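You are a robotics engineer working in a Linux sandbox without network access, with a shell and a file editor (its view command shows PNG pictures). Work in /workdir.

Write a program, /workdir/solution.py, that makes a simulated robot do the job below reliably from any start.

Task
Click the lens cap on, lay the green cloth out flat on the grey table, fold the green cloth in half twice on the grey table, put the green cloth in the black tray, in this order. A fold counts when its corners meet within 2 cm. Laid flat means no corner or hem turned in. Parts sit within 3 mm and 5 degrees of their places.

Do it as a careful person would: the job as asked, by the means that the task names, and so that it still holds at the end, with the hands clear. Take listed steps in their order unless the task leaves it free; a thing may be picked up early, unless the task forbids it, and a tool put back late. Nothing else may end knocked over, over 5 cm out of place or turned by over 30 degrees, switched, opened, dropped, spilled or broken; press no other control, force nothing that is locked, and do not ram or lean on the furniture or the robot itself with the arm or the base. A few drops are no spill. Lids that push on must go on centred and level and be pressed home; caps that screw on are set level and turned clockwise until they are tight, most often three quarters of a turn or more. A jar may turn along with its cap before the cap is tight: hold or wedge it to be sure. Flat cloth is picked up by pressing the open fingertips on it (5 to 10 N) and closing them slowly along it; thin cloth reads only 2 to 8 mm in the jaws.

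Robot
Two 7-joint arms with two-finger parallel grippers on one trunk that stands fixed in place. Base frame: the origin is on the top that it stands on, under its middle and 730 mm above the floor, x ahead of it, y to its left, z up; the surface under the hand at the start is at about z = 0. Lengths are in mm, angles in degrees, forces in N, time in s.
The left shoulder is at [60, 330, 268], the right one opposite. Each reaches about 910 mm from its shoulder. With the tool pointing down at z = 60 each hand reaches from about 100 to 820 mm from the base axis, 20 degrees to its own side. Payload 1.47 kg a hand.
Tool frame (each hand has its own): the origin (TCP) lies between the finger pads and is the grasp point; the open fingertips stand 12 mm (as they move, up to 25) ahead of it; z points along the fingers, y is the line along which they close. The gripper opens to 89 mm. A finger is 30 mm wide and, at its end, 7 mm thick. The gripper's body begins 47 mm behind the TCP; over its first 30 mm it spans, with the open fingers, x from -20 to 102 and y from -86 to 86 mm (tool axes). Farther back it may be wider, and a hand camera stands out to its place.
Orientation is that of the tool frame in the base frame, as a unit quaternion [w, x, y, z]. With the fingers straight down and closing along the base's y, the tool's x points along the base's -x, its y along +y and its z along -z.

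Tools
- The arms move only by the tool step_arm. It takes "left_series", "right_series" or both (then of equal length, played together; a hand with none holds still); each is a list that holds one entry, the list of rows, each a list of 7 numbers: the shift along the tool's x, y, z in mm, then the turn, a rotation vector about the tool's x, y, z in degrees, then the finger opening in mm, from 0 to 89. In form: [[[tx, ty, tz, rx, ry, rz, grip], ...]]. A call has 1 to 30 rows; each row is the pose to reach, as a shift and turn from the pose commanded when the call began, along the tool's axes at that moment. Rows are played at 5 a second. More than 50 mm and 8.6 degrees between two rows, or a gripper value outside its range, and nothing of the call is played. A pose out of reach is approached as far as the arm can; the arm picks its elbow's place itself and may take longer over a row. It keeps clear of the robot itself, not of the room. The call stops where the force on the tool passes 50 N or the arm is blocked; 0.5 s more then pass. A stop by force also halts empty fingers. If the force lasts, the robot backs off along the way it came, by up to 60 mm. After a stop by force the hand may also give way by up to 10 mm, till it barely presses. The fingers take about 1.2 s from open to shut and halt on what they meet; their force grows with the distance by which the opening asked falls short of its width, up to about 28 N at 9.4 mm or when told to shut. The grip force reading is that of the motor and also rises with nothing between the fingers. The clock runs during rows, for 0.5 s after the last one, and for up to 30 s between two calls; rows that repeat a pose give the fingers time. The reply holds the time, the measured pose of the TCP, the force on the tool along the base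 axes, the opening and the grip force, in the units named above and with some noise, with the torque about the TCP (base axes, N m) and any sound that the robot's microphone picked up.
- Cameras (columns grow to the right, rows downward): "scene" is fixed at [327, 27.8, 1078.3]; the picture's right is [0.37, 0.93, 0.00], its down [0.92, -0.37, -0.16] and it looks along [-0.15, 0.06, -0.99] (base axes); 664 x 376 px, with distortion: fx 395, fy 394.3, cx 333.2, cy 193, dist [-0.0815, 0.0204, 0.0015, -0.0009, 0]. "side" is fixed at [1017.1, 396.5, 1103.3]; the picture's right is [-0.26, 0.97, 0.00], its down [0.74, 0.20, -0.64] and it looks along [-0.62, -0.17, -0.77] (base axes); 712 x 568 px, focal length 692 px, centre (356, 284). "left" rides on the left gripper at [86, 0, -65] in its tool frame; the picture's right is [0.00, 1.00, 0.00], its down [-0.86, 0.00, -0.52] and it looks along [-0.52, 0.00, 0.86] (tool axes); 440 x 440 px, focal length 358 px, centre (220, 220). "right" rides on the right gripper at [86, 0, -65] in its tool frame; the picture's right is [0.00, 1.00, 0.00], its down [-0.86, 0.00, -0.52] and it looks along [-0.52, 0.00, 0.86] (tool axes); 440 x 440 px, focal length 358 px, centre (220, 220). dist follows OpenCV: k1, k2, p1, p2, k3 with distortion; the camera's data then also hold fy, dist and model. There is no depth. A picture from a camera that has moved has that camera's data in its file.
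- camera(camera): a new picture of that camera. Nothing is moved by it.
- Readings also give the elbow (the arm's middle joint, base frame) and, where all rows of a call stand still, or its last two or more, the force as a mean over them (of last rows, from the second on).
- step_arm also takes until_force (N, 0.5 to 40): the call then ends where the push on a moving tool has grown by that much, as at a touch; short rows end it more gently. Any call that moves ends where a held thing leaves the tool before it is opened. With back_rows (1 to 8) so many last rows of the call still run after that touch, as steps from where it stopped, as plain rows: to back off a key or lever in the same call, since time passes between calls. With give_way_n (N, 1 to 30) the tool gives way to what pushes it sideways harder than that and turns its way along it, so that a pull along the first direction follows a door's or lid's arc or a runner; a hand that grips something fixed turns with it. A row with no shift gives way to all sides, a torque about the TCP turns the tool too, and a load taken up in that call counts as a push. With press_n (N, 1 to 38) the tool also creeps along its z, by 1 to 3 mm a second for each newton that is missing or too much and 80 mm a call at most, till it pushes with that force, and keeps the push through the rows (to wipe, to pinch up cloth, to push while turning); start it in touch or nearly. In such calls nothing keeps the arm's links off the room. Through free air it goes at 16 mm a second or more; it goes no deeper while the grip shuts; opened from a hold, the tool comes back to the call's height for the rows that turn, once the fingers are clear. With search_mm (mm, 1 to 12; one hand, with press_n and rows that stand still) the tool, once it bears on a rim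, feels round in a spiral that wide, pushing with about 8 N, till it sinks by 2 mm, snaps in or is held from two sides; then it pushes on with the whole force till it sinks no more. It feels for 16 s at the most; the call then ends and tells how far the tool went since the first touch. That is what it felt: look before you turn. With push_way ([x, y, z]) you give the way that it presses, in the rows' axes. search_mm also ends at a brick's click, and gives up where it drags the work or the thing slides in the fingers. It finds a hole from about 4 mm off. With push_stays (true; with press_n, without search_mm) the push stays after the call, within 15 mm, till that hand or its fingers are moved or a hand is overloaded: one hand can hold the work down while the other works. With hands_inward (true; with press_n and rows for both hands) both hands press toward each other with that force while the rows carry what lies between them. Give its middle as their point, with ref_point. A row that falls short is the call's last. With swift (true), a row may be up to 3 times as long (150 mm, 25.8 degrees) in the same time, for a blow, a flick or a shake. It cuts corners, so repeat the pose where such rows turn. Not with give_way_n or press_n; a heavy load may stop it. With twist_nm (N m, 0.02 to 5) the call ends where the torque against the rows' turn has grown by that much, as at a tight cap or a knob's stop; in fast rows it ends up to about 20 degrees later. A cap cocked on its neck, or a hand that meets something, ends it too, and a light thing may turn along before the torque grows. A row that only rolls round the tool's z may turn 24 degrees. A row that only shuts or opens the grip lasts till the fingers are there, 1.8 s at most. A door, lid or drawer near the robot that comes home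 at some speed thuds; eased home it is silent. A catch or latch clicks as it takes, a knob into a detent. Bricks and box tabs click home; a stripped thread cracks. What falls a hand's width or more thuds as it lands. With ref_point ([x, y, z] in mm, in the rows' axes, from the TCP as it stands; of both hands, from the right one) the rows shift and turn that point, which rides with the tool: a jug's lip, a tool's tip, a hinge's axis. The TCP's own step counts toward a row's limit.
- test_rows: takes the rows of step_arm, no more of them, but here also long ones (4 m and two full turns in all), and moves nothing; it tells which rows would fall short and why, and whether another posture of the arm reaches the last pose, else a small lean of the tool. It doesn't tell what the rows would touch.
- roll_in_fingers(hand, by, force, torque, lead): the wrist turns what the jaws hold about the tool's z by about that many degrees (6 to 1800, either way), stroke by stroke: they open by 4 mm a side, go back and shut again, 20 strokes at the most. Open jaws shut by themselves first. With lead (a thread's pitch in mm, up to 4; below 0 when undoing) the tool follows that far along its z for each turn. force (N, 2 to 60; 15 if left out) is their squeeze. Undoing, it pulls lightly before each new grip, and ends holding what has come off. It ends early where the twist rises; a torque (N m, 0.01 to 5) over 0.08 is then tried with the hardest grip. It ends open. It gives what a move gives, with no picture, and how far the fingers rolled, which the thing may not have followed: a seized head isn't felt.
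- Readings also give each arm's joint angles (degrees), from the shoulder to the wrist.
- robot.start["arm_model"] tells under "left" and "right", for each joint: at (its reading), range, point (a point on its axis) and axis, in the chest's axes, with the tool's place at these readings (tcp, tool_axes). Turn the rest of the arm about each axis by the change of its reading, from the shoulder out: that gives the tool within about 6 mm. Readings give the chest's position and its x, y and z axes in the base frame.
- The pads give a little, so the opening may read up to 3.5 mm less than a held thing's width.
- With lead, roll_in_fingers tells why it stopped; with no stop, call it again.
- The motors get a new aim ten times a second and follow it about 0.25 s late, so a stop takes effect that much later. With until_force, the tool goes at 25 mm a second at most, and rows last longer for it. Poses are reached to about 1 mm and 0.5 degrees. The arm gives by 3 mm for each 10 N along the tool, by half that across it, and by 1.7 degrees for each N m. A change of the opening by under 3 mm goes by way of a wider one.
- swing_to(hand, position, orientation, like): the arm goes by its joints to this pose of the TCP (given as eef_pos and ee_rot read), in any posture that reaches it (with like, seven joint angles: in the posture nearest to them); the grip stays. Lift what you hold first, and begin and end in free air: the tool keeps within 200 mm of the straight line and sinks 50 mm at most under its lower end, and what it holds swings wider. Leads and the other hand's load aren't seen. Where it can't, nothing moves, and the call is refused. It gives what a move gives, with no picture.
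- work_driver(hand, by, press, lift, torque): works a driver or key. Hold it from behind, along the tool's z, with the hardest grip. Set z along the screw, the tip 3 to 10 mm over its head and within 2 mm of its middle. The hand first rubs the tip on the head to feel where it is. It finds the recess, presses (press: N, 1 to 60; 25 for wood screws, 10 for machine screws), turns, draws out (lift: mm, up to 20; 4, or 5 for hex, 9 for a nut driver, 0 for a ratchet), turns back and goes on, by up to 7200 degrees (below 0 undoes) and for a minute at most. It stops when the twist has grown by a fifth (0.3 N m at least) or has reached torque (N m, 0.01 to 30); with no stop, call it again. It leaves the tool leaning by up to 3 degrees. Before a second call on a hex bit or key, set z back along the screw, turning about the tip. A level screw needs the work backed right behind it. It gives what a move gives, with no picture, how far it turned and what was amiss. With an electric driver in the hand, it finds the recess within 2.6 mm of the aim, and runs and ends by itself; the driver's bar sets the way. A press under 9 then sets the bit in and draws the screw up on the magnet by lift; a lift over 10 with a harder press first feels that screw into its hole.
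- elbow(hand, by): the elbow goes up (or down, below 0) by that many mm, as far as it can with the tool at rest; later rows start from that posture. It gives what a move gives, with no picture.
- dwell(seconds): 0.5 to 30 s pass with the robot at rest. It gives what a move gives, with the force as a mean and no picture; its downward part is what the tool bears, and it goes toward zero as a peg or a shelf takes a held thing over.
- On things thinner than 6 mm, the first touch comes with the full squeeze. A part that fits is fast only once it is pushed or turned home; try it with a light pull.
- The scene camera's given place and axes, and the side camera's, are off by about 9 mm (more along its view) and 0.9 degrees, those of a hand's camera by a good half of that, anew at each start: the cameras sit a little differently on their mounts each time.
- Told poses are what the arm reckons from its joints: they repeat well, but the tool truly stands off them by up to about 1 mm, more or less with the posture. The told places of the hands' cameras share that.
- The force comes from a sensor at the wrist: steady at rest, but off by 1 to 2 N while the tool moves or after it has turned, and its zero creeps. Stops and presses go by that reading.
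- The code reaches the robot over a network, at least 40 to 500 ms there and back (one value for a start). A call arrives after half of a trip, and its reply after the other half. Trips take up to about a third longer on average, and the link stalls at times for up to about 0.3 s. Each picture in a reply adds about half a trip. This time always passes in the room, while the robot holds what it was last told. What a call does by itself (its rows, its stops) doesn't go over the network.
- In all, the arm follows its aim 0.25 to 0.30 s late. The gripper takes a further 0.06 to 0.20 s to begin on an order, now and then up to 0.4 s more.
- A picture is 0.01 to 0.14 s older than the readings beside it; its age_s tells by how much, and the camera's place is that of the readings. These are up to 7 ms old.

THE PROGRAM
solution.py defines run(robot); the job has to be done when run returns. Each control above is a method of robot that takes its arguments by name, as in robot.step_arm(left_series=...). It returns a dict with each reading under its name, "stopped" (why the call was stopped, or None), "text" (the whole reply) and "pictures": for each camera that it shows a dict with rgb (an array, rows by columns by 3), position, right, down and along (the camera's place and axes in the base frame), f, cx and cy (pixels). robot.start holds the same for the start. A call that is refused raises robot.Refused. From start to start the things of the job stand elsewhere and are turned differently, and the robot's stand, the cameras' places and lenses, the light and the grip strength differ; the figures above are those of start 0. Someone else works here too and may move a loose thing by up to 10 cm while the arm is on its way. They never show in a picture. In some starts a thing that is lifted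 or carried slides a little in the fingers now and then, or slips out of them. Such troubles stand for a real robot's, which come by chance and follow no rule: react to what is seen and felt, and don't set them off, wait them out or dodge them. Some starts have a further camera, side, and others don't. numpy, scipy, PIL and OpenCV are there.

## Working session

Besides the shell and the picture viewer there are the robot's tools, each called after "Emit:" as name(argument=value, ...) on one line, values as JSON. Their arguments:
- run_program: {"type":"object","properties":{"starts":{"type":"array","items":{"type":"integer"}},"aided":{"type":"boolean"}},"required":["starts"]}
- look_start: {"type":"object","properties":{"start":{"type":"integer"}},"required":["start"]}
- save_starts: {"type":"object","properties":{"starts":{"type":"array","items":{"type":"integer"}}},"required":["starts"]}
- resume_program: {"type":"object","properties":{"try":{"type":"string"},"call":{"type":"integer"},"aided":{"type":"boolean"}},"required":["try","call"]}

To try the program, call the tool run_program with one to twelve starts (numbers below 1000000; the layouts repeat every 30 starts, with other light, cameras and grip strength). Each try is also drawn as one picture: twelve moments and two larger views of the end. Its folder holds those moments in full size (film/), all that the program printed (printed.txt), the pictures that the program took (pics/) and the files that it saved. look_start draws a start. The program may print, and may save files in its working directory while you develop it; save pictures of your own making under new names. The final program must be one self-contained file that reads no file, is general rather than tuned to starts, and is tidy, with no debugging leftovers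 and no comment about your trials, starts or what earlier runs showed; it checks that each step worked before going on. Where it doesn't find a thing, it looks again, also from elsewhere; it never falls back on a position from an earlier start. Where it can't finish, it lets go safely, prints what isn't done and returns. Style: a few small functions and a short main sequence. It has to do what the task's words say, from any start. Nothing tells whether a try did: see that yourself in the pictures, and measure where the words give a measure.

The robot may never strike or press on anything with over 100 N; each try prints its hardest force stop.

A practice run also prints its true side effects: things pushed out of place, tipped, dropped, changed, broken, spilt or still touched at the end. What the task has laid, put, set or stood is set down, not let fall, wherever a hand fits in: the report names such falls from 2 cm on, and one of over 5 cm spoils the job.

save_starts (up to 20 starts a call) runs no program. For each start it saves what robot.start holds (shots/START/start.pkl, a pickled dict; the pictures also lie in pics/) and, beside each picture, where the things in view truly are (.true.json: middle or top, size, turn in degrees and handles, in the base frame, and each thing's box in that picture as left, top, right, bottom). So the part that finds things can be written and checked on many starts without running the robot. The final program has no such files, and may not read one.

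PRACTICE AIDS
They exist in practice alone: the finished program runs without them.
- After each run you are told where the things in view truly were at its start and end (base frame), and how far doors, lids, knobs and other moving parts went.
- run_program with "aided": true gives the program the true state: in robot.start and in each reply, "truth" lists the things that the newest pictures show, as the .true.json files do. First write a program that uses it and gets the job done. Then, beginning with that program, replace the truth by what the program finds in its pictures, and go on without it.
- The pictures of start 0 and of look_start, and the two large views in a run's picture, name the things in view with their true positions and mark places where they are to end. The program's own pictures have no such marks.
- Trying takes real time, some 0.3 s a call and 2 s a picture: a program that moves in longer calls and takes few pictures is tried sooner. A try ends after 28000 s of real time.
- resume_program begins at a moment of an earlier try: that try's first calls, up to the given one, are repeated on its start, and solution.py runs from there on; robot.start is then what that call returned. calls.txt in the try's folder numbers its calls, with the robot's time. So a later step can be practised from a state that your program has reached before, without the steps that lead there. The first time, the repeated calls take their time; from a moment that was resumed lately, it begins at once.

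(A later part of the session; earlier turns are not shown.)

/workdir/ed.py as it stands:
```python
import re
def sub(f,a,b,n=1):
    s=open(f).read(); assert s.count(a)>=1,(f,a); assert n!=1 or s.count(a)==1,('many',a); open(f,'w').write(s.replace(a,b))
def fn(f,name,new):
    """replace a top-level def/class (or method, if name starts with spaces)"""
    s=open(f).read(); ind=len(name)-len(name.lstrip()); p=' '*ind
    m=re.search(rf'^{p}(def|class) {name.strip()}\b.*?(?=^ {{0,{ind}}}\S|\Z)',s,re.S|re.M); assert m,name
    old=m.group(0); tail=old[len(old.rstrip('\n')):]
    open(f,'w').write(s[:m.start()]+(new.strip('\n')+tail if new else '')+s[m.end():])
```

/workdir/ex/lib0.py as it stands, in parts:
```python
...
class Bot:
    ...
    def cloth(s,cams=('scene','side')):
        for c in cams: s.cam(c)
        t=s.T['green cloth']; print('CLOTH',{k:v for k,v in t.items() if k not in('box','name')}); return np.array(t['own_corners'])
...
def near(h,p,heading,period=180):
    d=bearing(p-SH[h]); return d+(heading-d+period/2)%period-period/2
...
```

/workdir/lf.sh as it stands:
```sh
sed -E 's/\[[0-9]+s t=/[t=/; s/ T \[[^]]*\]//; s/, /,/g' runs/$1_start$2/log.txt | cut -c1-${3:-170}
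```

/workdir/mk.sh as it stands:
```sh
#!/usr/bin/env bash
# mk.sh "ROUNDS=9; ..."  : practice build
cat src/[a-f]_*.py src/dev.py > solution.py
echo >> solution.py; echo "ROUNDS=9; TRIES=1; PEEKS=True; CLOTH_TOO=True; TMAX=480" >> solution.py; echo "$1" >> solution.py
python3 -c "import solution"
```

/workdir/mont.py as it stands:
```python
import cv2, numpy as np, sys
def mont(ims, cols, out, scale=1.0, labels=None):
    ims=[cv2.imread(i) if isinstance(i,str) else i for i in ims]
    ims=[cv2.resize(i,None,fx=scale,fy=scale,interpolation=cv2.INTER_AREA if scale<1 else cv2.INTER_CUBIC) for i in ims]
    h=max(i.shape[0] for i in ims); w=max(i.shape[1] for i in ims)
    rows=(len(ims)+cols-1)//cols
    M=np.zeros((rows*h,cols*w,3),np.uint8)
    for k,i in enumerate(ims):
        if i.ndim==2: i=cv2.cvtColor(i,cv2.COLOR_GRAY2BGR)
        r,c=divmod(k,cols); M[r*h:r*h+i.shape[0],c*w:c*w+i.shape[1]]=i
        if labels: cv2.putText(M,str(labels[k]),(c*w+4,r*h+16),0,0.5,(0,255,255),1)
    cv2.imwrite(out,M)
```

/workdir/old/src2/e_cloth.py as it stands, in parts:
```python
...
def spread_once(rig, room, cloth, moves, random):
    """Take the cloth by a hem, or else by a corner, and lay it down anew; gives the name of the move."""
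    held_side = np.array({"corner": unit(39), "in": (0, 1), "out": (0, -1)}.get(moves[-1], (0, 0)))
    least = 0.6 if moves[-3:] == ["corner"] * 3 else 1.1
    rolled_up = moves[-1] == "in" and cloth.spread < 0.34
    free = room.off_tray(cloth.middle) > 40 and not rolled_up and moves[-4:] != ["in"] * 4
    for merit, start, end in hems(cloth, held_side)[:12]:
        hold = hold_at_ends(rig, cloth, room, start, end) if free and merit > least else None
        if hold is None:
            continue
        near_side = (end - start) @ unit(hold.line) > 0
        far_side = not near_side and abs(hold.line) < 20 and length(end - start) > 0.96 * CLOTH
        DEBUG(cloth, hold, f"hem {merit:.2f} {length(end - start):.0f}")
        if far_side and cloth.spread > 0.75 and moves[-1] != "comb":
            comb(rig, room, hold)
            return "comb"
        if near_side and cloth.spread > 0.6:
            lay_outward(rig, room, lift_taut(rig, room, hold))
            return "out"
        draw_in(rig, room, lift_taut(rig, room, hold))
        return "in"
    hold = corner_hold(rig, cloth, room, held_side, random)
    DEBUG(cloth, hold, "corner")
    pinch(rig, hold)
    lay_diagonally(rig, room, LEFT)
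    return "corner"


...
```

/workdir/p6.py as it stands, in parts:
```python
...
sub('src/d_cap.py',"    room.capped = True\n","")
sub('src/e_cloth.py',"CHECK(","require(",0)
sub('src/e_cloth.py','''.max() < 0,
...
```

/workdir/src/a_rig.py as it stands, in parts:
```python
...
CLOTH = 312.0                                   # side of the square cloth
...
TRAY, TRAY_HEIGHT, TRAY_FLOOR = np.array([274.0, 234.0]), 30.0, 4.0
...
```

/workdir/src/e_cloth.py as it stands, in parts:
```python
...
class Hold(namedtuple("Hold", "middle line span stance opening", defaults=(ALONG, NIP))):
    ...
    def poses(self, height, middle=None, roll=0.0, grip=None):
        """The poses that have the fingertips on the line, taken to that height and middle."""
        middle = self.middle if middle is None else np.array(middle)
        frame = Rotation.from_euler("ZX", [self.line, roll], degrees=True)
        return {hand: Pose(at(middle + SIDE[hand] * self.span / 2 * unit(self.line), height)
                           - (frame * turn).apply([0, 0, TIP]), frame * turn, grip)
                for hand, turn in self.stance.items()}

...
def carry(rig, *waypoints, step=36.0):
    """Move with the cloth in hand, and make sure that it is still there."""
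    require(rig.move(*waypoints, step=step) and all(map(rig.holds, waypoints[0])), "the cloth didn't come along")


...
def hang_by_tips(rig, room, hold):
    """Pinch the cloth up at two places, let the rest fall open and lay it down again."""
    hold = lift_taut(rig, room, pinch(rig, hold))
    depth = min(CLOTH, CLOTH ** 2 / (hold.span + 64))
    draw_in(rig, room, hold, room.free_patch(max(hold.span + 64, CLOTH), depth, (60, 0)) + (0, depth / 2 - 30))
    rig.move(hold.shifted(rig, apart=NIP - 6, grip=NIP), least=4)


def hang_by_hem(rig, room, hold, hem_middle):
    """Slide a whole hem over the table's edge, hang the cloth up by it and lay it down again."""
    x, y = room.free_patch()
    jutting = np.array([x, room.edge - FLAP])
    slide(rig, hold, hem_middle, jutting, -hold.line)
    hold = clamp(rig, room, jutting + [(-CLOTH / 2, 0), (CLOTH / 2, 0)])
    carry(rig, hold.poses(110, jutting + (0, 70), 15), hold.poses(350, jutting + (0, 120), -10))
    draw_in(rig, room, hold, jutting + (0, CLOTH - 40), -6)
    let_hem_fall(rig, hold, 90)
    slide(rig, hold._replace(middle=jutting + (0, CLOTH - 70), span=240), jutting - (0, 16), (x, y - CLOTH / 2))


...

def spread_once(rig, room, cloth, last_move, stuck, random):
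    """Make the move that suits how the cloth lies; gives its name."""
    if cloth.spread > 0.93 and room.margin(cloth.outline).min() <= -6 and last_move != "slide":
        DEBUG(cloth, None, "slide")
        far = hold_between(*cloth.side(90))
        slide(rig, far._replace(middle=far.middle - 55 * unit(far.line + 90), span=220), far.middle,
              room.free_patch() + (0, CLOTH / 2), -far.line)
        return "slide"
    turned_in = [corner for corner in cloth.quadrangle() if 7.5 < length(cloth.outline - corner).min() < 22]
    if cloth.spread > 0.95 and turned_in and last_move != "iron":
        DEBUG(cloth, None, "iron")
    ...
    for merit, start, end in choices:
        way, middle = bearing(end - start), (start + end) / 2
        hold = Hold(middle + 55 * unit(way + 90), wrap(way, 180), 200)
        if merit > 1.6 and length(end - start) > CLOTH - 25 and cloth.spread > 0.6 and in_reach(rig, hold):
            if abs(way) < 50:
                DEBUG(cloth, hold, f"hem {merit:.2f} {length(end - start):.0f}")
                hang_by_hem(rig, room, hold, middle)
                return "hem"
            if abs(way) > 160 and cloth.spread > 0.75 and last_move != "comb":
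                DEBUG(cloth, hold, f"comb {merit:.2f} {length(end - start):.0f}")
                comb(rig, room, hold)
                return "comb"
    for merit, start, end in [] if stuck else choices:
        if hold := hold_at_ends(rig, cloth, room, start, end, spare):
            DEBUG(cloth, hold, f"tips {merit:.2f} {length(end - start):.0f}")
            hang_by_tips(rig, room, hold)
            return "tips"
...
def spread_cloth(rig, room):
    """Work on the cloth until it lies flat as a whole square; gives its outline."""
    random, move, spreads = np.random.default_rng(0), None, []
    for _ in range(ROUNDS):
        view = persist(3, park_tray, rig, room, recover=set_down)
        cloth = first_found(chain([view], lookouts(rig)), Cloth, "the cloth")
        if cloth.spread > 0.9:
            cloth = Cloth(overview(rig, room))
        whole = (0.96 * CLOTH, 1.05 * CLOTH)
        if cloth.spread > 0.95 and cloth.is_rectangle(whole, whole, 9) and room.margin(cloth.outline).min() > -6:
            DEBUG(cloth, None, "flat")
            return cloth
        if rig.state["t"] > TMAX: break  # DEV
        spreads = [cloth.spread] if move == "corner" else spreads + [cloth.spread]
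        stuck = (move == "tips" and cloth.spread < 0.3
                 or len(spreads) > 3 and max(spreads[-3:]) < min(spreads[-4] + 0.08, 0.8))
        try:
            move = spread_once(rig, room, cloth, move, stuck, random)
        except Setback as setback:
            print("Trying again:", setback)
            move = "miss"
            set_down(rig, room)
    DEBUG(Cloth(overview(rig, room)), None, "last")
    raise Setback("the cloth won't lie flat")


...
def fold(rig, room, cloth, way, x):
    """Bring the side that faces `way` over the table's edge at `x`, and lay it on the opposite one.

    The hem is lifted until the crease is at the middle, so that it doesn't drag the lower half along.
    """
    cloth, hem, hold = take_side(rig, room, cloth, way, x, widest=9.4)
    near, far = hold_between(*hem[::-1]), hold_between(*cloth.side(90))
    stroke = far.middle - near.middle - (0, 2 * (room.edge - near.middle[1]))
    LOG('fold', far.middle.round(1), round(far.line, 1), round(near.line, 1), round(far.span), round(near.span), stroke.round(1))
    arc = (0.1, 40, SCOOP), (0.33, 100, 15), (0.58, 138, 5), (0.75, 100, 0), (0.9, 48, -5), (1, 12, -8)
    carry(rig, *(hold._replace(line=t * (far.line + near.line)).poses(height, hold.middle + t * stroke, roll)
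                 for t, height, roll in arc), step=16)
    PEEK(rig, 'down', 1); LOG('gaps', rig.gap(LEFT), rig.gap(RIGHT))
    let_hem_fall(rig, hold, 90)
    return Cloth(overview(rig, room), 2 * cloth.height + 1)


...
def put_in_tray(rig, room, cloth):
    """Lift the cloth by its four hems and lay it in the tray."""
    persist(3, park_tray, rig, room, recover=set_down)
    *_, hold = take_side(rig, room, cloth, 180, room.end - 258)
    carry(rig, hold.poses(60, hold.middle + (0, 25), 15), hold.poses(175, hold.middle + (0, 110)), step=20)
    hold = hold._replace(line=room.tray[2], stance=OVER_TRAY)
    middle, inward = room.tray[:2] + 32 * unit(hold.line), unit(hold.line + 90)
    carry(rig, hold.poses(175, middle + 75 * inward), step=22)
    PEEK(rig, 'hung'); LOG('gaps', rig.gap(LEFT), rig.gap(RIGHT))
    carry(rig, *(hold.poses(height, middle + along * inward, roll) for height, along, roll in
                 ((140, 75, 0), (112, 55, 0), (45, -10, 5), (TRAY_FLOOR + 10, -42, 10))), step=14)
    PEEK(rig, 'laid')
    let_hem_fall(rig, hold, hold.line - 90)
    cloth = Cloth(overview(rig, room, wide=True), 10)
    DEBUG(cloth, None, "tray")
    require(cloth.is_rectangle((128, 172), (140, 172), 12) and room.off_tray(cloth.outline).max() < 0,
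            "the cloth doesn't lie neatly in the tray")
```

View /workdir/v/a.png

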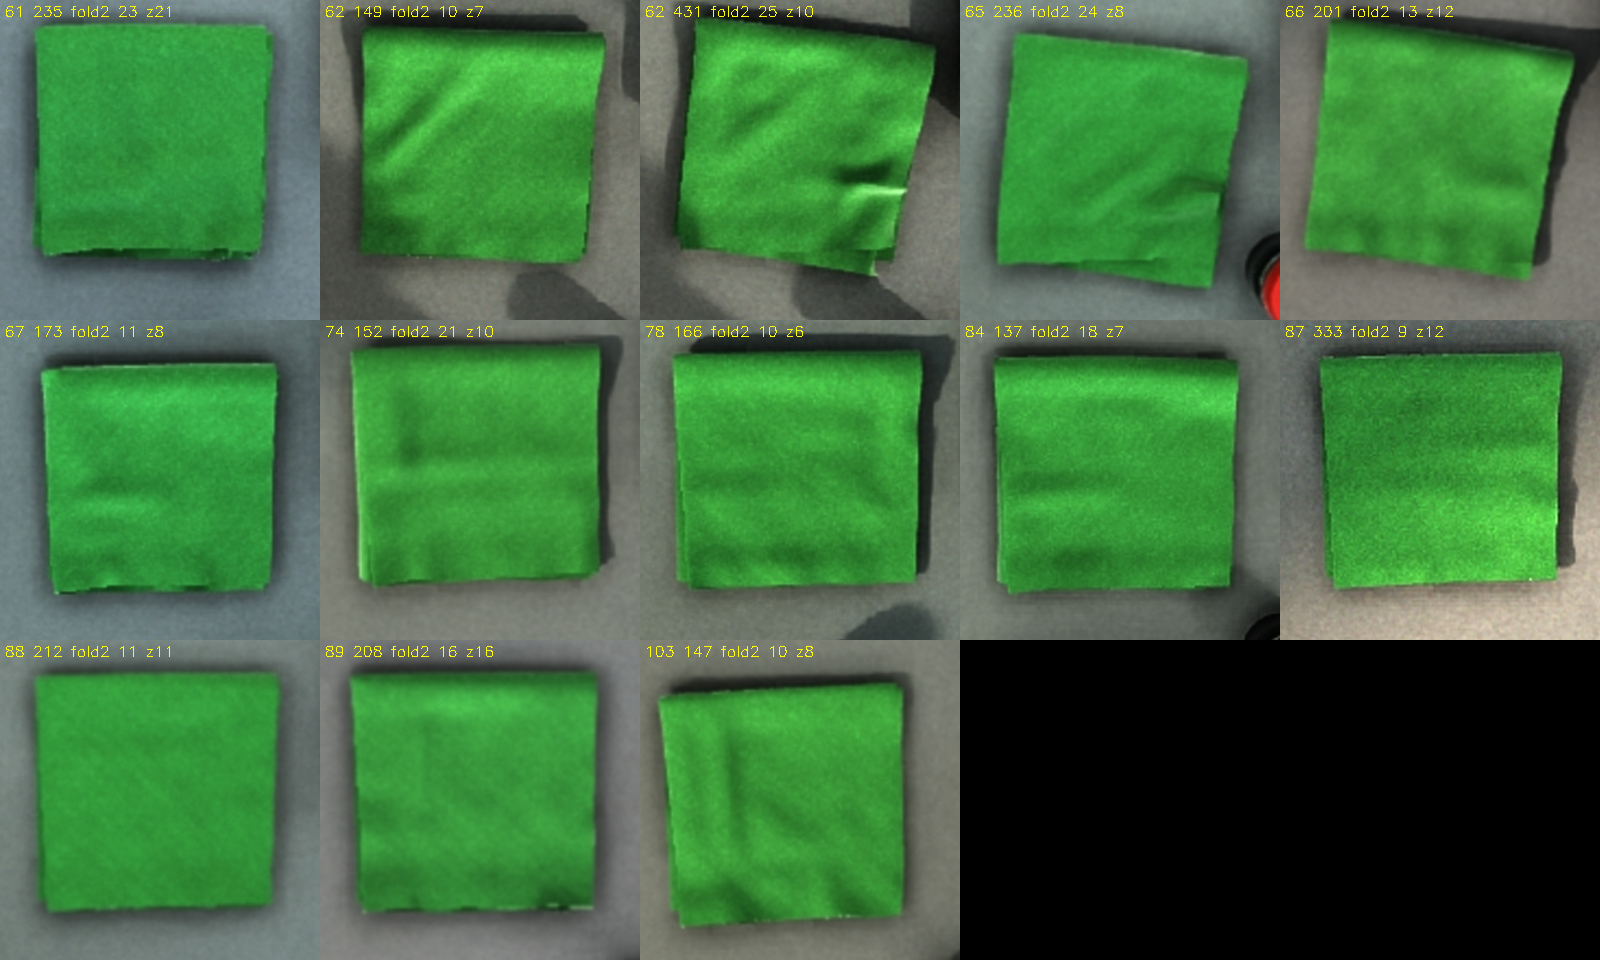

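```bash
cd /workdir; for s in 65 66 62 74 84; do echo == $s; bash lf.sh 039 $s 80 | grep -B2 -E '^# (gaps|fold )' | grep -v '^--' | sed 's/ q .*//' | tail -17; done; python3 mw.py 039 'flat|fold1|fold-edge' 65,66,74 190 5
```

```text
== 65
# fold [486.  -33.8] -0.6 0.3 306 310 [  6.2 268.8]
211 [t=450.9] left [610.0,-52.5,35.2] F [0.3,0.3,-0.4] gap 2.0 22.1
211 [t=450.9] right [355.4,-52.3,36.2] F [0.1,0.1,-0.2] gap 2.0 8.3
# gaps 2.0 2.0
229 [t=496.5] left [473.6,-342.8,27.9] F [-0.1,0.5,0.4] gap 3.2 2.0
229 [t=496.5] right [338.6,-342.2,29.8] F [-0.4,0.9,4.6] gap 3.2 21.7
# gaps 3.2 3.2 F [-0.  0.  0.] [-0.  1.  5.]
# fold [393.  -34.7] 4.0 -0.4 153 159 [ -7.3 266.2]
230 [t=502.8] left [466.1,-51.5,34.8] F [-0.0,-0.1,0.1] gap 3.2 2.0
230 [t=502.8] right [332.1,-59.0,34.4] F [-0.3,-1.0,4.6] gap 2.8 21.3
# gaps 3.2 2.8
249 [t=543.6] left [475.0,-343.4,30.6] F [0.5,1.8,4.6] gap 4.8 22.2
249 [t=543.6] right [336.4,-341.8,28.1] F [-0.3,-0.3,-0.1] gap 4.5 22.4
# gaps 4.8 4.5 F [0. 2. 5.] [-0. -0. -0.]
251 [t=549.9] left [223.7,-157.0,197.3] F [0.1,-0.0,0.0] gap 4.0 22.0
251 [t=549.9] right [84.6,-158.0,199.4] F [-0.1,0.1,-0.4] gap 4.5 22.1
# gaps 4.0 4.5
== 66
# fold [460.1 -37.7] -0.8 0.2 307 313 [  2.8 264. ]
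176 [t=387.6] left [585.6,-58.4,34.5] F [-0.1,-0.3,-0.9] gap 2.0 25.7
176 [t=387.6] right [328.5,-56.0,37.2] F [0.3,-0.1,-0.2] gap 2.0 26.4
# gaps 2.0 2.0
194 [t=432.3] left [471.8,-343.8,29.3] F [-0.5,-0.8,0.9] gap 2.4 26.3
194 [t=432.3] right [339.8,-342.4,29.5] F [0.3,0.8,1.0] gap 2.8 25.9
# gaps 2.4 2.8 F [-0. -1.  1.] [0. 1. 1.]
# fold [392. -36.] 1.6 -0.1 155 156 [ -7.6 263.1]
195 [t=438.5] left [465.3,-55.5,35.5] F [-0.8,-1.0,-0.8] gap 2.4 25.9
195 [t=438.5] right [333.0,-59.5,36.2] F [1.6,0.5,2.4] gap 2.8 25.5
# gaps 2.4 2.8
214 [t=479.9] left [470.2,-343.8,28.3] F [0.1,-0.6,0.4] gap 4.4 25.7
214 [t=479.9] right [338.2,-342.9,28.7] F [0.7,0.4,2.4] gap 5.6 4.6
# gaps 4.4 5.6 F [ 0. -1.  0.] [1. 0. 2.]
216 [t=486.4] left [222.7,-156.9,199.0] F [0.2,-0.6,-0.5] gap 4.4 25.9
216 [t=486.4] right [91.1,-158.7,197.5] F [0.4,0.1,-0.4] gap 5.2 3.4
# gaps 4.4 5.2
== 62
# fold [449.5 -39.4] 3.9 0.5 311 316 [ -7.5 257. ]
406 [t=897.8] left [574.4,-54.7,34.2] F [-0.1,-0.5,1.0] gap 1.9 28.3
406 [t=897.8] right [316.4,-73.5,35.9] F [-0.1,-0.2,-0.1] gap 2.7 7.3
# gaps 1.9 2.7
424 [t=941.6] left [471.3,-342.9,28.3] F [0.3,-0.4,0.4] gap 2.4 28.2
424 [t=941.6] right [340.8,-342.2,30.2] F [0.8,0.9,3.0] gap 4.3 9.7
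# gaps 2.4 4.3 F [ 0. -0.  0.] [1. 1. 3.]
# fold [383.7 -33.9] 3.7 -0.3 156 153 [-17.3 262.6]
425 [t=948.2] left [455.1,-54.6,35.1] F [0.4,-0.2,0.5] gap 2.4 27.6
425 [t=948.2] right [323.4,-60.9,36.6] F [-0.2,-1.6,6.7] gap 4.1 27.9
# gaps 2.4 4.1
443 [t=986.1] left [473.6,-343.5,29.2] F [0.4,-0.1,0.9] gap 5.1 7.4
443 [t=986.1] right [335.2,-341.4,31.0] F [0.2,2.2,6.6] gap 5.1 27.6
# gaps 5.1 5.1 F [ 0. -0.  1.] [0. 2. 7.]
445 [t=992.3] left [225.9,-158.0,198.1] F [0.5,-0.4,0.1] gap 4.9 7.5
445 [t=992.3] right [85.6,-155.8,200.1] F [0.4,0.1,0.2] gap 4.9 27.6
# gaps 4.9 4.9
== 74
# fold [460.1 -37.1] 0.6 0.4 309 312 [  3.9 267.3]
118 [t=219.0] left [584.4,-55.2,35.2] F [-0.5,0.1,2.4] gap 2.0 27.9
118 [t=219.0] right [328.2,-59.1,36.8] F [-0.1,0.4,-0.2] gap 2.0 28.0
# gaps 2.0 2.0
145 [t=276.3] left [472.6,-346.1,28.5] F [-0.1,0.1,2.2] gap 2.4 28.0
145 [t=276.3] right [341.2,-344.8,27.9] F [-0.1,0.2,2.8] gap 2.7 27.6
# gaps 2.4 2.7 F [-0.  0.  2.] [-0.  0.  3.]
# fold [383.8 -36.1] 2.6 0.0 152 155 [-17.  268.6]
146 [t=282.3] left [454.7,-51.3,35.3] F [-0.3,-0.6,0.6] gap 2.4 27.9
146 [t=282.3] right [323.1,-58.8,33.8] F [0.4,0.5,0.7] gap 2.7 28.0
# gaps 2.4 2.7
165 [t=321.7] left [462.9,-345.4,28.2] F [0.2,0.1,1.8] gap 6.5 10.8
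165 [t=321.7] right [331.6,-345.1,30.3] F [-0.2,0.8,4.6] gap 6.5 6.8
# gaps 6.5 6.5 F [0. 0. 2.] [-0.  1.  5.]
167 [t=327.8] left [219.4,-160.0,198.6] F [0.1,-0.1,-0.2] gap 4.8 27.9
167 [t=327.8] right [87.0,-160.4,198.5] F [0.2,-0.2,0.4] gap 4.1 27.7
# gaps 4.8 4.1
== 84
# fold [502.7 -38.6] -1.2 -0.3 307 315 [ 10.1 266.1]
112 [t=235.4] left [630.0,-60.3,34.6] F [-0.4,-0.6,2.2] gap 1.9 24.9
112 [t=235.4] right [371.1,-53.9,35.9] F [-0.4,0.1,0.1] gap 1.9 25.1
# gaps 1.9 1.9
130 [t=283.1] left [488.7,-344.9,28.3] F [-0.0,-0.1,0.7] gap 2.7 5.6
130 [t=283.1] right [355.0,-344.3,28.3] F [-0.6,-0.1,0.2] gap 3.0 7.0
# gaps 2.7 3.0 F [-0. -0.  1.] [-1. -0.  0.]
# fold [402.8 -35.7] 1.0 0.3 153 157 [-13.  264.8]
131 [t=289.4] left [476.5,-56.8,35.3] F [0.2,-0.4,0.4] gap 2.7 5.3
131 [t=289.4] right [342.7,-59.7,36.0] F [0.1,0.1,0.5] gap 3.0 7.2
# gaps 2.7 3.0
150 [t=332.5] left [470.5,-345.2,29.2] F [-0.1,0.5,1.7] gap 5.7 16.7
150 [t=332.5] right [339.7,-344.4,31.5] F [-0.2,0.9,6.1] gap 4.6 22.3
# gaps 5.7 4.6 F [-0.  0.  2.] [-0.  1.  6.]
152 [t=339.2] left [221.8,-161.6,197.8] F [-0.1,-0.1,0.1] gap 5.7 16.5
152 [t=339.2] right [90.2,-159.6,198.9] F [0.5,0.2,-0.1] gap 4.2 20.9
# gaps 5.7 4.2
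```

View /workdir/v/a.png

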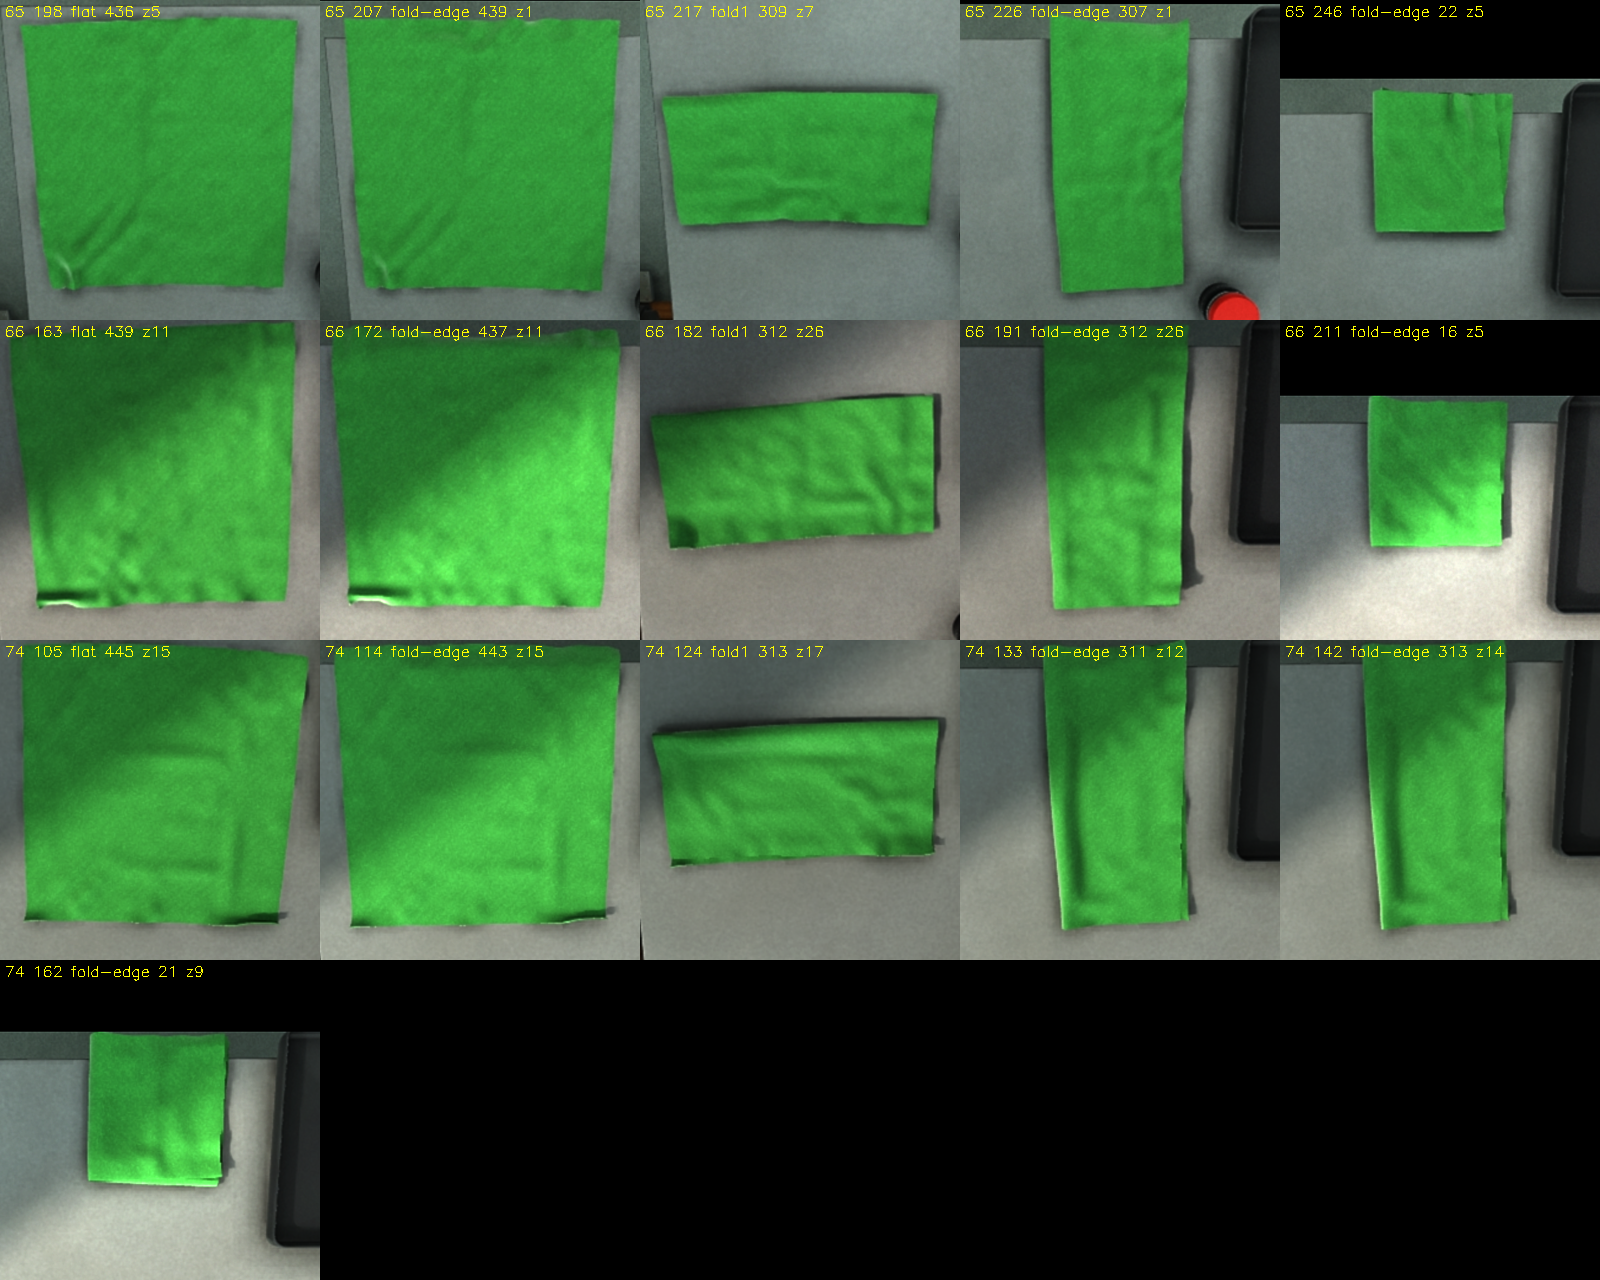

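```bash
cd /workdir; grep -E '^(CLOTH|# rect)' runs/039_start87/log.txt | sed -n '5,32p' | cut -c1-140; grep -E '^(CLOTH|# rect)' runs/039_start62/log.txt | sed -n '22,38p' | cut -c1-140; python3 mw.py 039 'iron|comb|flat|hem' 87,62 200 6 266; bash lf.sh 039 87 150 | sed -n '18,42p'
```

```text
CLOTH 142 t=243 hem 2.93 308 sp 0.83 | ([[673, -225, -2], [373, -310, 3], [320, -69, 5], [576, -27, 2]], 0.82, 25.0) 
# rect [310, 312, 312, 314] 18 12
CLOTH 164 t=295 iron sp 1.00 | ([[603, -6, 21], [299, 4, 1], [311, -313, 1], [606, -291, 1]], 0.98, 21.0) 
# rect [312, 312, 312, 313] 16 12
CLOTH 180 t=323 comb 3.29 310 sp 1.00 | ([[616, 8, 15], [305, 0, 1], [320, -315, 1], [606, -286, 1]], 0.99, 15.0) 
# rect [311, 313, 314, 315] 17 12
CLOTH 192 t=346 iron sp 1.01 | ([[609, -9, 16], [298, -2, 1], [298, -319, 1], [585, -303, 1]], 1.0, 16.0) 
CLOTH 203 t=364 comb 3.12 312 sp 0.92 | ([[638, -47, 16], [326, -53, 1], [344, -332, -36], [631, -332, -15]], 0.93, 16.0) 
# rect [312, 313, 314, 315] 17 12
CLOTH 215 t=387 iron sp 1.01 | ([[609, -8, 16], [296, -1, 1], [300, -318, 1], [585, -301, 1]], 1.0, 16.0) 
CLOTH 226 t=405 comb 3.20 313 sp 0.93 | ([[638, -45, 16], [325, -52, 1], [345, -334, -35], [629, -332, -14]], 0.94, 16.0) 
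# rect [312, 313, 313, 315] 17 12
CLOTH 238 t=426 iron sp 1.01 | ([[609, -4, 16], [297, 0, 1], [303, -317, 1], [588, -297, 1]], 1.0, 16.0) 
# rect [312, 313, 313, 314] 16 12
CLOTH 249 t=444 comb 3.47 312 sp 1.01 | ([[617, -13, 16], [305, -11, 1], [311, -327, 1], [597, -304, 1]], 0.99, 16.0) 
# rect [312, 312, 313, 315] 17 12
CLOTH 261 t=467 iron sp 1.01 | ([[610, -8, 16], [297, -1, 1], [301, -318, 1], [586, -301, 1]], 1.0, 16.0) 
# rect [312, 313, 313, 315] 18 12
CLOTH 272 t=486 comb 3.63 310 sp 1.01 | ([[614, -13, 16], [301, -6, 1], [304, -321, 1], [589, -301, 1]], 0.99, 16.0) 
# rect [311, 313, 313, 316] 16 12
CLOTH 284 t=510 iron sp 1.01 | ([[610, -10, 16], [298, -2, 1], [301, -319, 1], [598, -314, 1]], 0.99, 19.0) 
# rect [311, 313, 313, 314] 5 4
CLOTH 295 t=529 flat sp 1.01 | ([[612, -13, 16], [301, -6, 1], [303, -322, 1], [613, -319, 1]], 0.99, 16.0) 
CLOTH 304 t=544 fold-edge sp 0.99 | ([[610, -40, 16], [298, -34, 1], [302, -347, -11], [612, -346, -7]], 0.98, 16.0) [307, 310, 312, 313, 43
CLOTH 314 t=571 fold1 sp 0.51 | ([[612, -40, 11], [301, -36, 1], [302, -37, 18], [610, -38, 17]], 0.5, 18.0) [7, 17, 308, 309, 310, 311]
# rect [154, 158, 309, 318] 3 3
CLOTH 323 t=591 fold-edge sp 0.51 | ([[317, -37, 11], [317, -349, -4], [319, -349, 13], [315, -40, 17]], 0.5, 17.0) [7, 17, 309, 310, 312, 3
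CLOTH 333 t=619 fold2 sp 0.26 | ([[318, -35, 5], [312, -36, 12], [310, -35, 9], [316, -36, 7]], 0.26, 18.0) [3, 4, 6, 6, 9, 9]
CLOTH 272 t=586 hem 2.86 307 sp 0.87 | ([[629, -284, 8], [594, -64, 2], [316, -40, 1], [321, -296, 1]], 0.84, 22.0) 
# rect [295, 303, 315, 318] 7 8
CLOTH 294 t=639 hem 2.84 310 sp 0.98 | ([[606, -1, 1], [600, -313, 1], [284, -295, 3], [310, 6, 13]], 0.96, 16.0) 
# rect [295, 310, 312, 321] 6 7
CLOTH 316 t=689 slide sp 0.99 | ([[592, -330, 6], [614, -21, 7], [302, -5, 14], [284, -307, 11]], 0.97, 14.0) 
# rect [297, 311, 312, 320] 7 7
CLOTH 327 t=708 hem 3.31 311 sp 0.99 | ([[590, -317, 6], [613, -8, 6], [300, 7, 14], [283, -294, 11]], 0.97, 14.0) 
# rect [298, 308, 316, 319] 7 7
CLOTH 349 t=760 hem 2.95 314 sp 0.99 | ([[610, -1, 1], [604, -314, 1], [286, -304, 1], [302, -9, 19]], 0.98, 19.0) 
# rect [297, 311, 312, 320] 5 6
CLOTH 371 t=810 hem 3.20 312 sp 0.99 | ([[590, -325, 5], [610, -12, 1], [296, -5, 13], [278, -302, 5]], 0.98, 14.0) 
# rect [300, 309, 316, 318] 7 8
CLOTH 393 t=861 flat sp 0.99 | ([[611, -4, 1], [593, -317, 1], [276, -294, 1], [304, -8, 18]], 0.98, 18.0) 
CLOTH 402 t=879 fold-edge sp 0.96 | ([[603, -33, 1], [614, -345, -5], [296, -340, -19], [298, -67, 18]], 0.96, 18.0) [276, 307, 312, 318, 42
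CLOTH 412 t=908 fold1 sp 0.50 | ([[600, -33, 1], [600, -33, 7], [289, -66, 24], [296, -52, 11]], 0.5, 24.0) [6, 20, 305, 305, 313, 314]
# rect [153, 156, 309, 321] 10 9
CLOTH 421 t=930 fold-edge sp 0.50 | ([[304, -40, 1], [304, -40, 7], [336, -353, 21], [322, -346, 7]], 0.5, 21.0) [6, 21, 307, 307, 315, 315]
13 cam left
# lens [397. 133.   0.] 0.75 0.13
14 [t=22.4] left [442.2,111.2,159.8] F [-0.3,-0.6,0.6] gap 88.7 0.0 q [-13,-22,-6,150,-2,85,2] E [226,228,559] 
15 cam left
16 [t=24.5] left [514.5,24.3,514.4] F [0.1,-0.1,0.9] gap 88.7 0.0 q [-8,-34,-1,102,-1,101,0] E [180,262,541] {'hand': 'left'}
17 cam left
18 [t=27.8] left [567.0,162.6,130.8] F [-0.1,-0.5,0.8] gap 88.7 0.0 q [-20,2,-19,132,0,80,0] E [337,182,559] 
19 cam left
20  >> every row is in reach
21 [t=29.8] left [518.2,166.4,102.0] F [-0.1,-0.5,0.6] gap 74.1 0.0 q [-20,-6,-19,146,-2,71,1] E [299,198,565] 
22  >> every row is in reach
23 cam left
24 [t=31.2] left [518.5,167.1,49.0] F [-0.4,-0.5,0.6] gap 74.1 0.1 q [-20,3,-19,147,1,61,-1] E [342,179,558] 
25 [t=32.7] left [518.9,167.2,28.1] F [0.1,-0.1,-0.3] gap 74.1 0.0 q [-20,7,-19,148,2,57,-2] E [359,171,553] {'until_force': 4}
26 [t=34.1] left [519.2,167.2,28.5] F [0.2,-0.6,0.8] gap 40.1 1.0 q [-20,6,-19,148,2,56,-2] E [357,172,554] 
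27 [t=36.1] left [518.7,167.2,27.6] F [0.0,0.0,-0.2] gap 74.1 0.0 q [-20,6,-19,148,2,56,-2] E [358,171,553] 
28 [t=37.1] left [518.9,167.4,101.9] F [0.2,-0.1,-0.1] gap 74.1 0.0 q [-20,-6,-19,146,-2,70,2] E [298,199,565] 
# Trying again: the cap is not in the fingers
29 [t=38.9] left [514.5,23.5,514.5] F [0.2,0.4,0.0] gap 74.1 0.1 q [-9,-34,0,102,0,101,0] E [179,261,541] {'hand': 'left'}
30 cam left
# lens [397. 133.   0.] 0.95 0.13
31 [t=42.1] left [441.2,111.9,160.9] F [-0.1,-0.2,-0.3] gap 74.1 0.1 q [-13,-22,-6,150,-2,85,2] E [226,229,559] 
32 cam left
33 [t=44.8] left [514.9,23.3,513.3] F [0.1,0.5,-0.1] gap 74.1 0.0 q [-8,-34,-1,102,-1,101,1] E [180,262,541] {'hand': 'left'}
34 cam left
```

View /workdir/v/a.png

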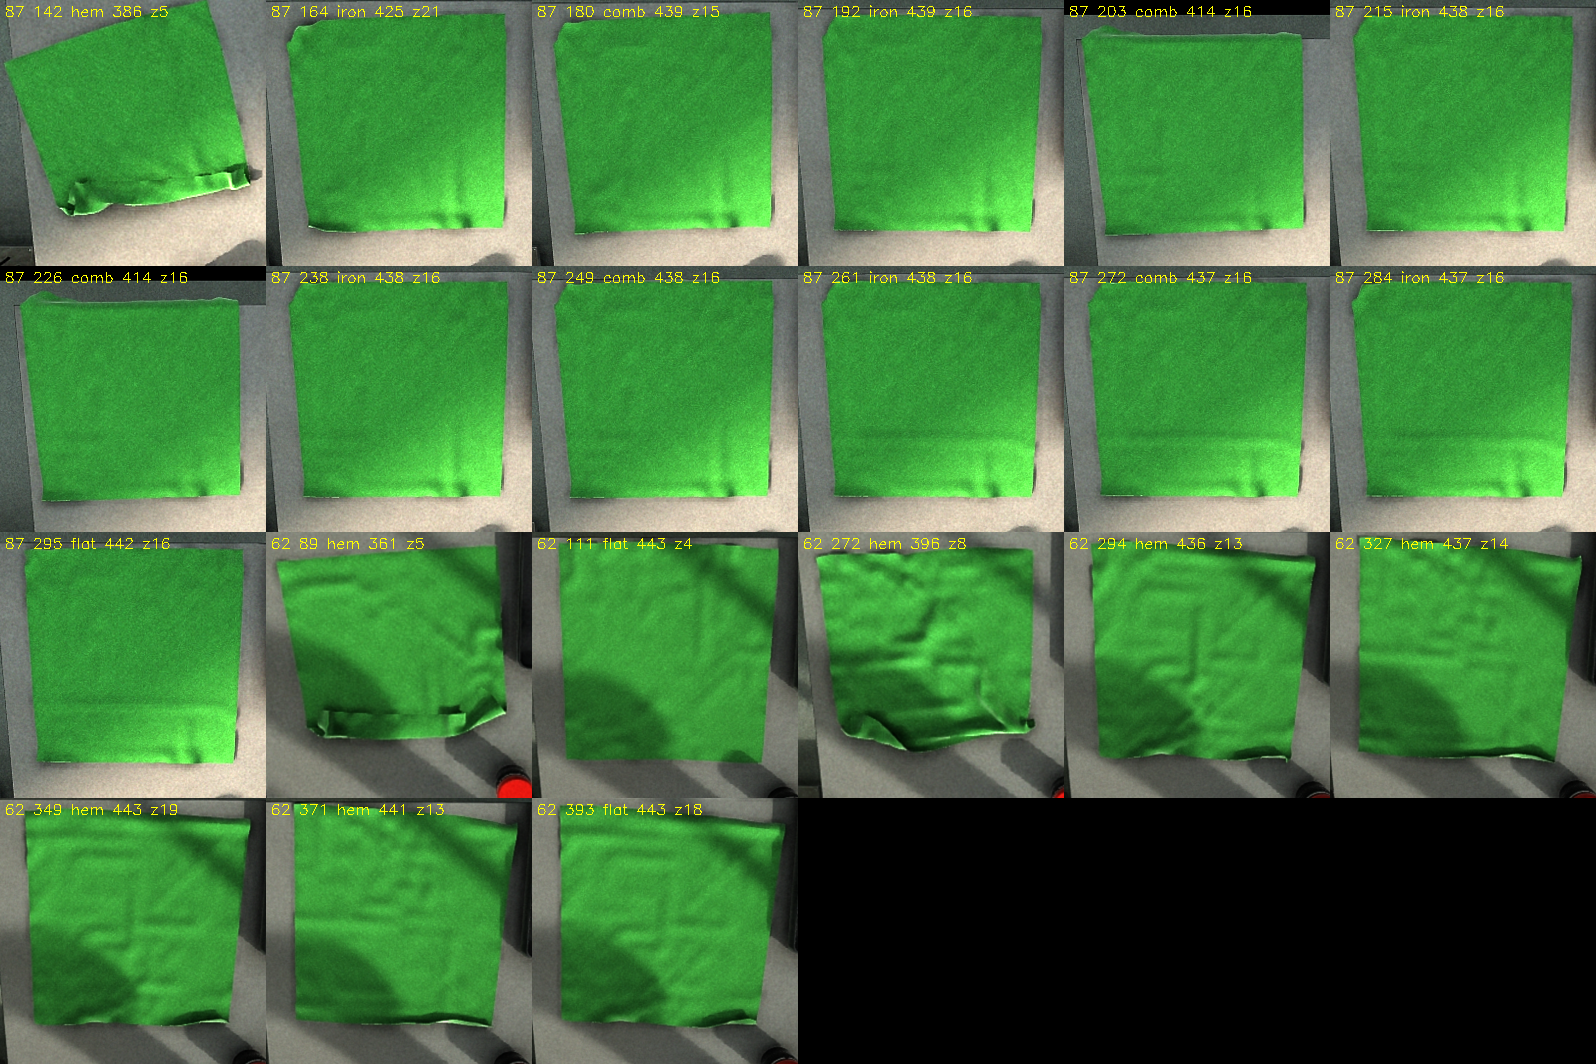

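```bash
cd /workdir; cat > p7.py <<'P'
from ed import *
f='src/e_cloth.py'
sub(f,"def spread_once(rig, room, cloth, last_move, stuck, random):\n    \"\"\"Make the move that suits how the cloth lies; gives its name.\"\"\"\n",
 "def spread_once(rig, room, cloth, moves, stuck, random):\n    \"\"\"Make the move that suits how the cloth lies after the moves so far; gives its name.\"\"\"\n")
sub(f,'last_move != "comb"','"comb" not in moves[-3:]')
sub(f,'last_move','moves[-1]',0)
sub(f,"random, move, spreads = np.random.default_rng(0), None, []","random, moves, spreads = np.random.default_rng(0), [None], []")
sub(f,'if move == "corner"','if moves[-1] == "corner"')
sub(f,'(move == "tips"','(moves[-1] == "tips"')
sub(f,"move = spread_once(rig, room, cloth, move, stuck, random)","moves.append(spread_once(rig, room, cloth, moves, stuck, random))")
sub(f,'move = "miss"','moves.append("miss")')
fn(f,'draw_in','''
def draw_in(rig, room, hold, end, height, roll=0.0):
    """Lower the hanging cloth beside the table and draw it in over the edge."""
    x, beside = min(end[0], room.end - 180), room.edge - 30
    carry(rig, hold.poses(370, (x, beside), -25), hold.poses(150, (x, beside), -10),
          hold.poses(70, (x, beside + 50), roll), hold.poses(height + 13, end - (0, 45), roll),
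          hold.poses(height, end, roll), step=32)
''')
sub(f,"+ (0, depth / 2 - 30))","+ (0, depth / 2 - 30), 9)")
sub(f,"jutting + (0, CLOTH - 40), -6)","jutting + (0, CLOTH - 43), 16, -8)")
sub(f,"(0, 2 * (room.edge - near.middle[1]))","(0, 2 * (room.edge - near.middle[1]) + cloth.height)")
sub(f,"(0.9, 48, -5), (1, 12, -8)","(0.9, 52, -5), (1, 14 + cloth.height, -8)")
sub(f,"(45, -10, 5), (TRAY_FLOOR + 10, -42, 10)","(48, -8, 5), (TRAY_FLOOR + 18, -38, 10)")
sub(f,"(128, 172), (140, 172), 12)","(128, 176), (140, 176), 15)")
P
python3 p7.py; bash mk.sh "ROUNDS=30; TMAX=600; TRIES=1; PEEKS=False"
```

```text
(no output)
```

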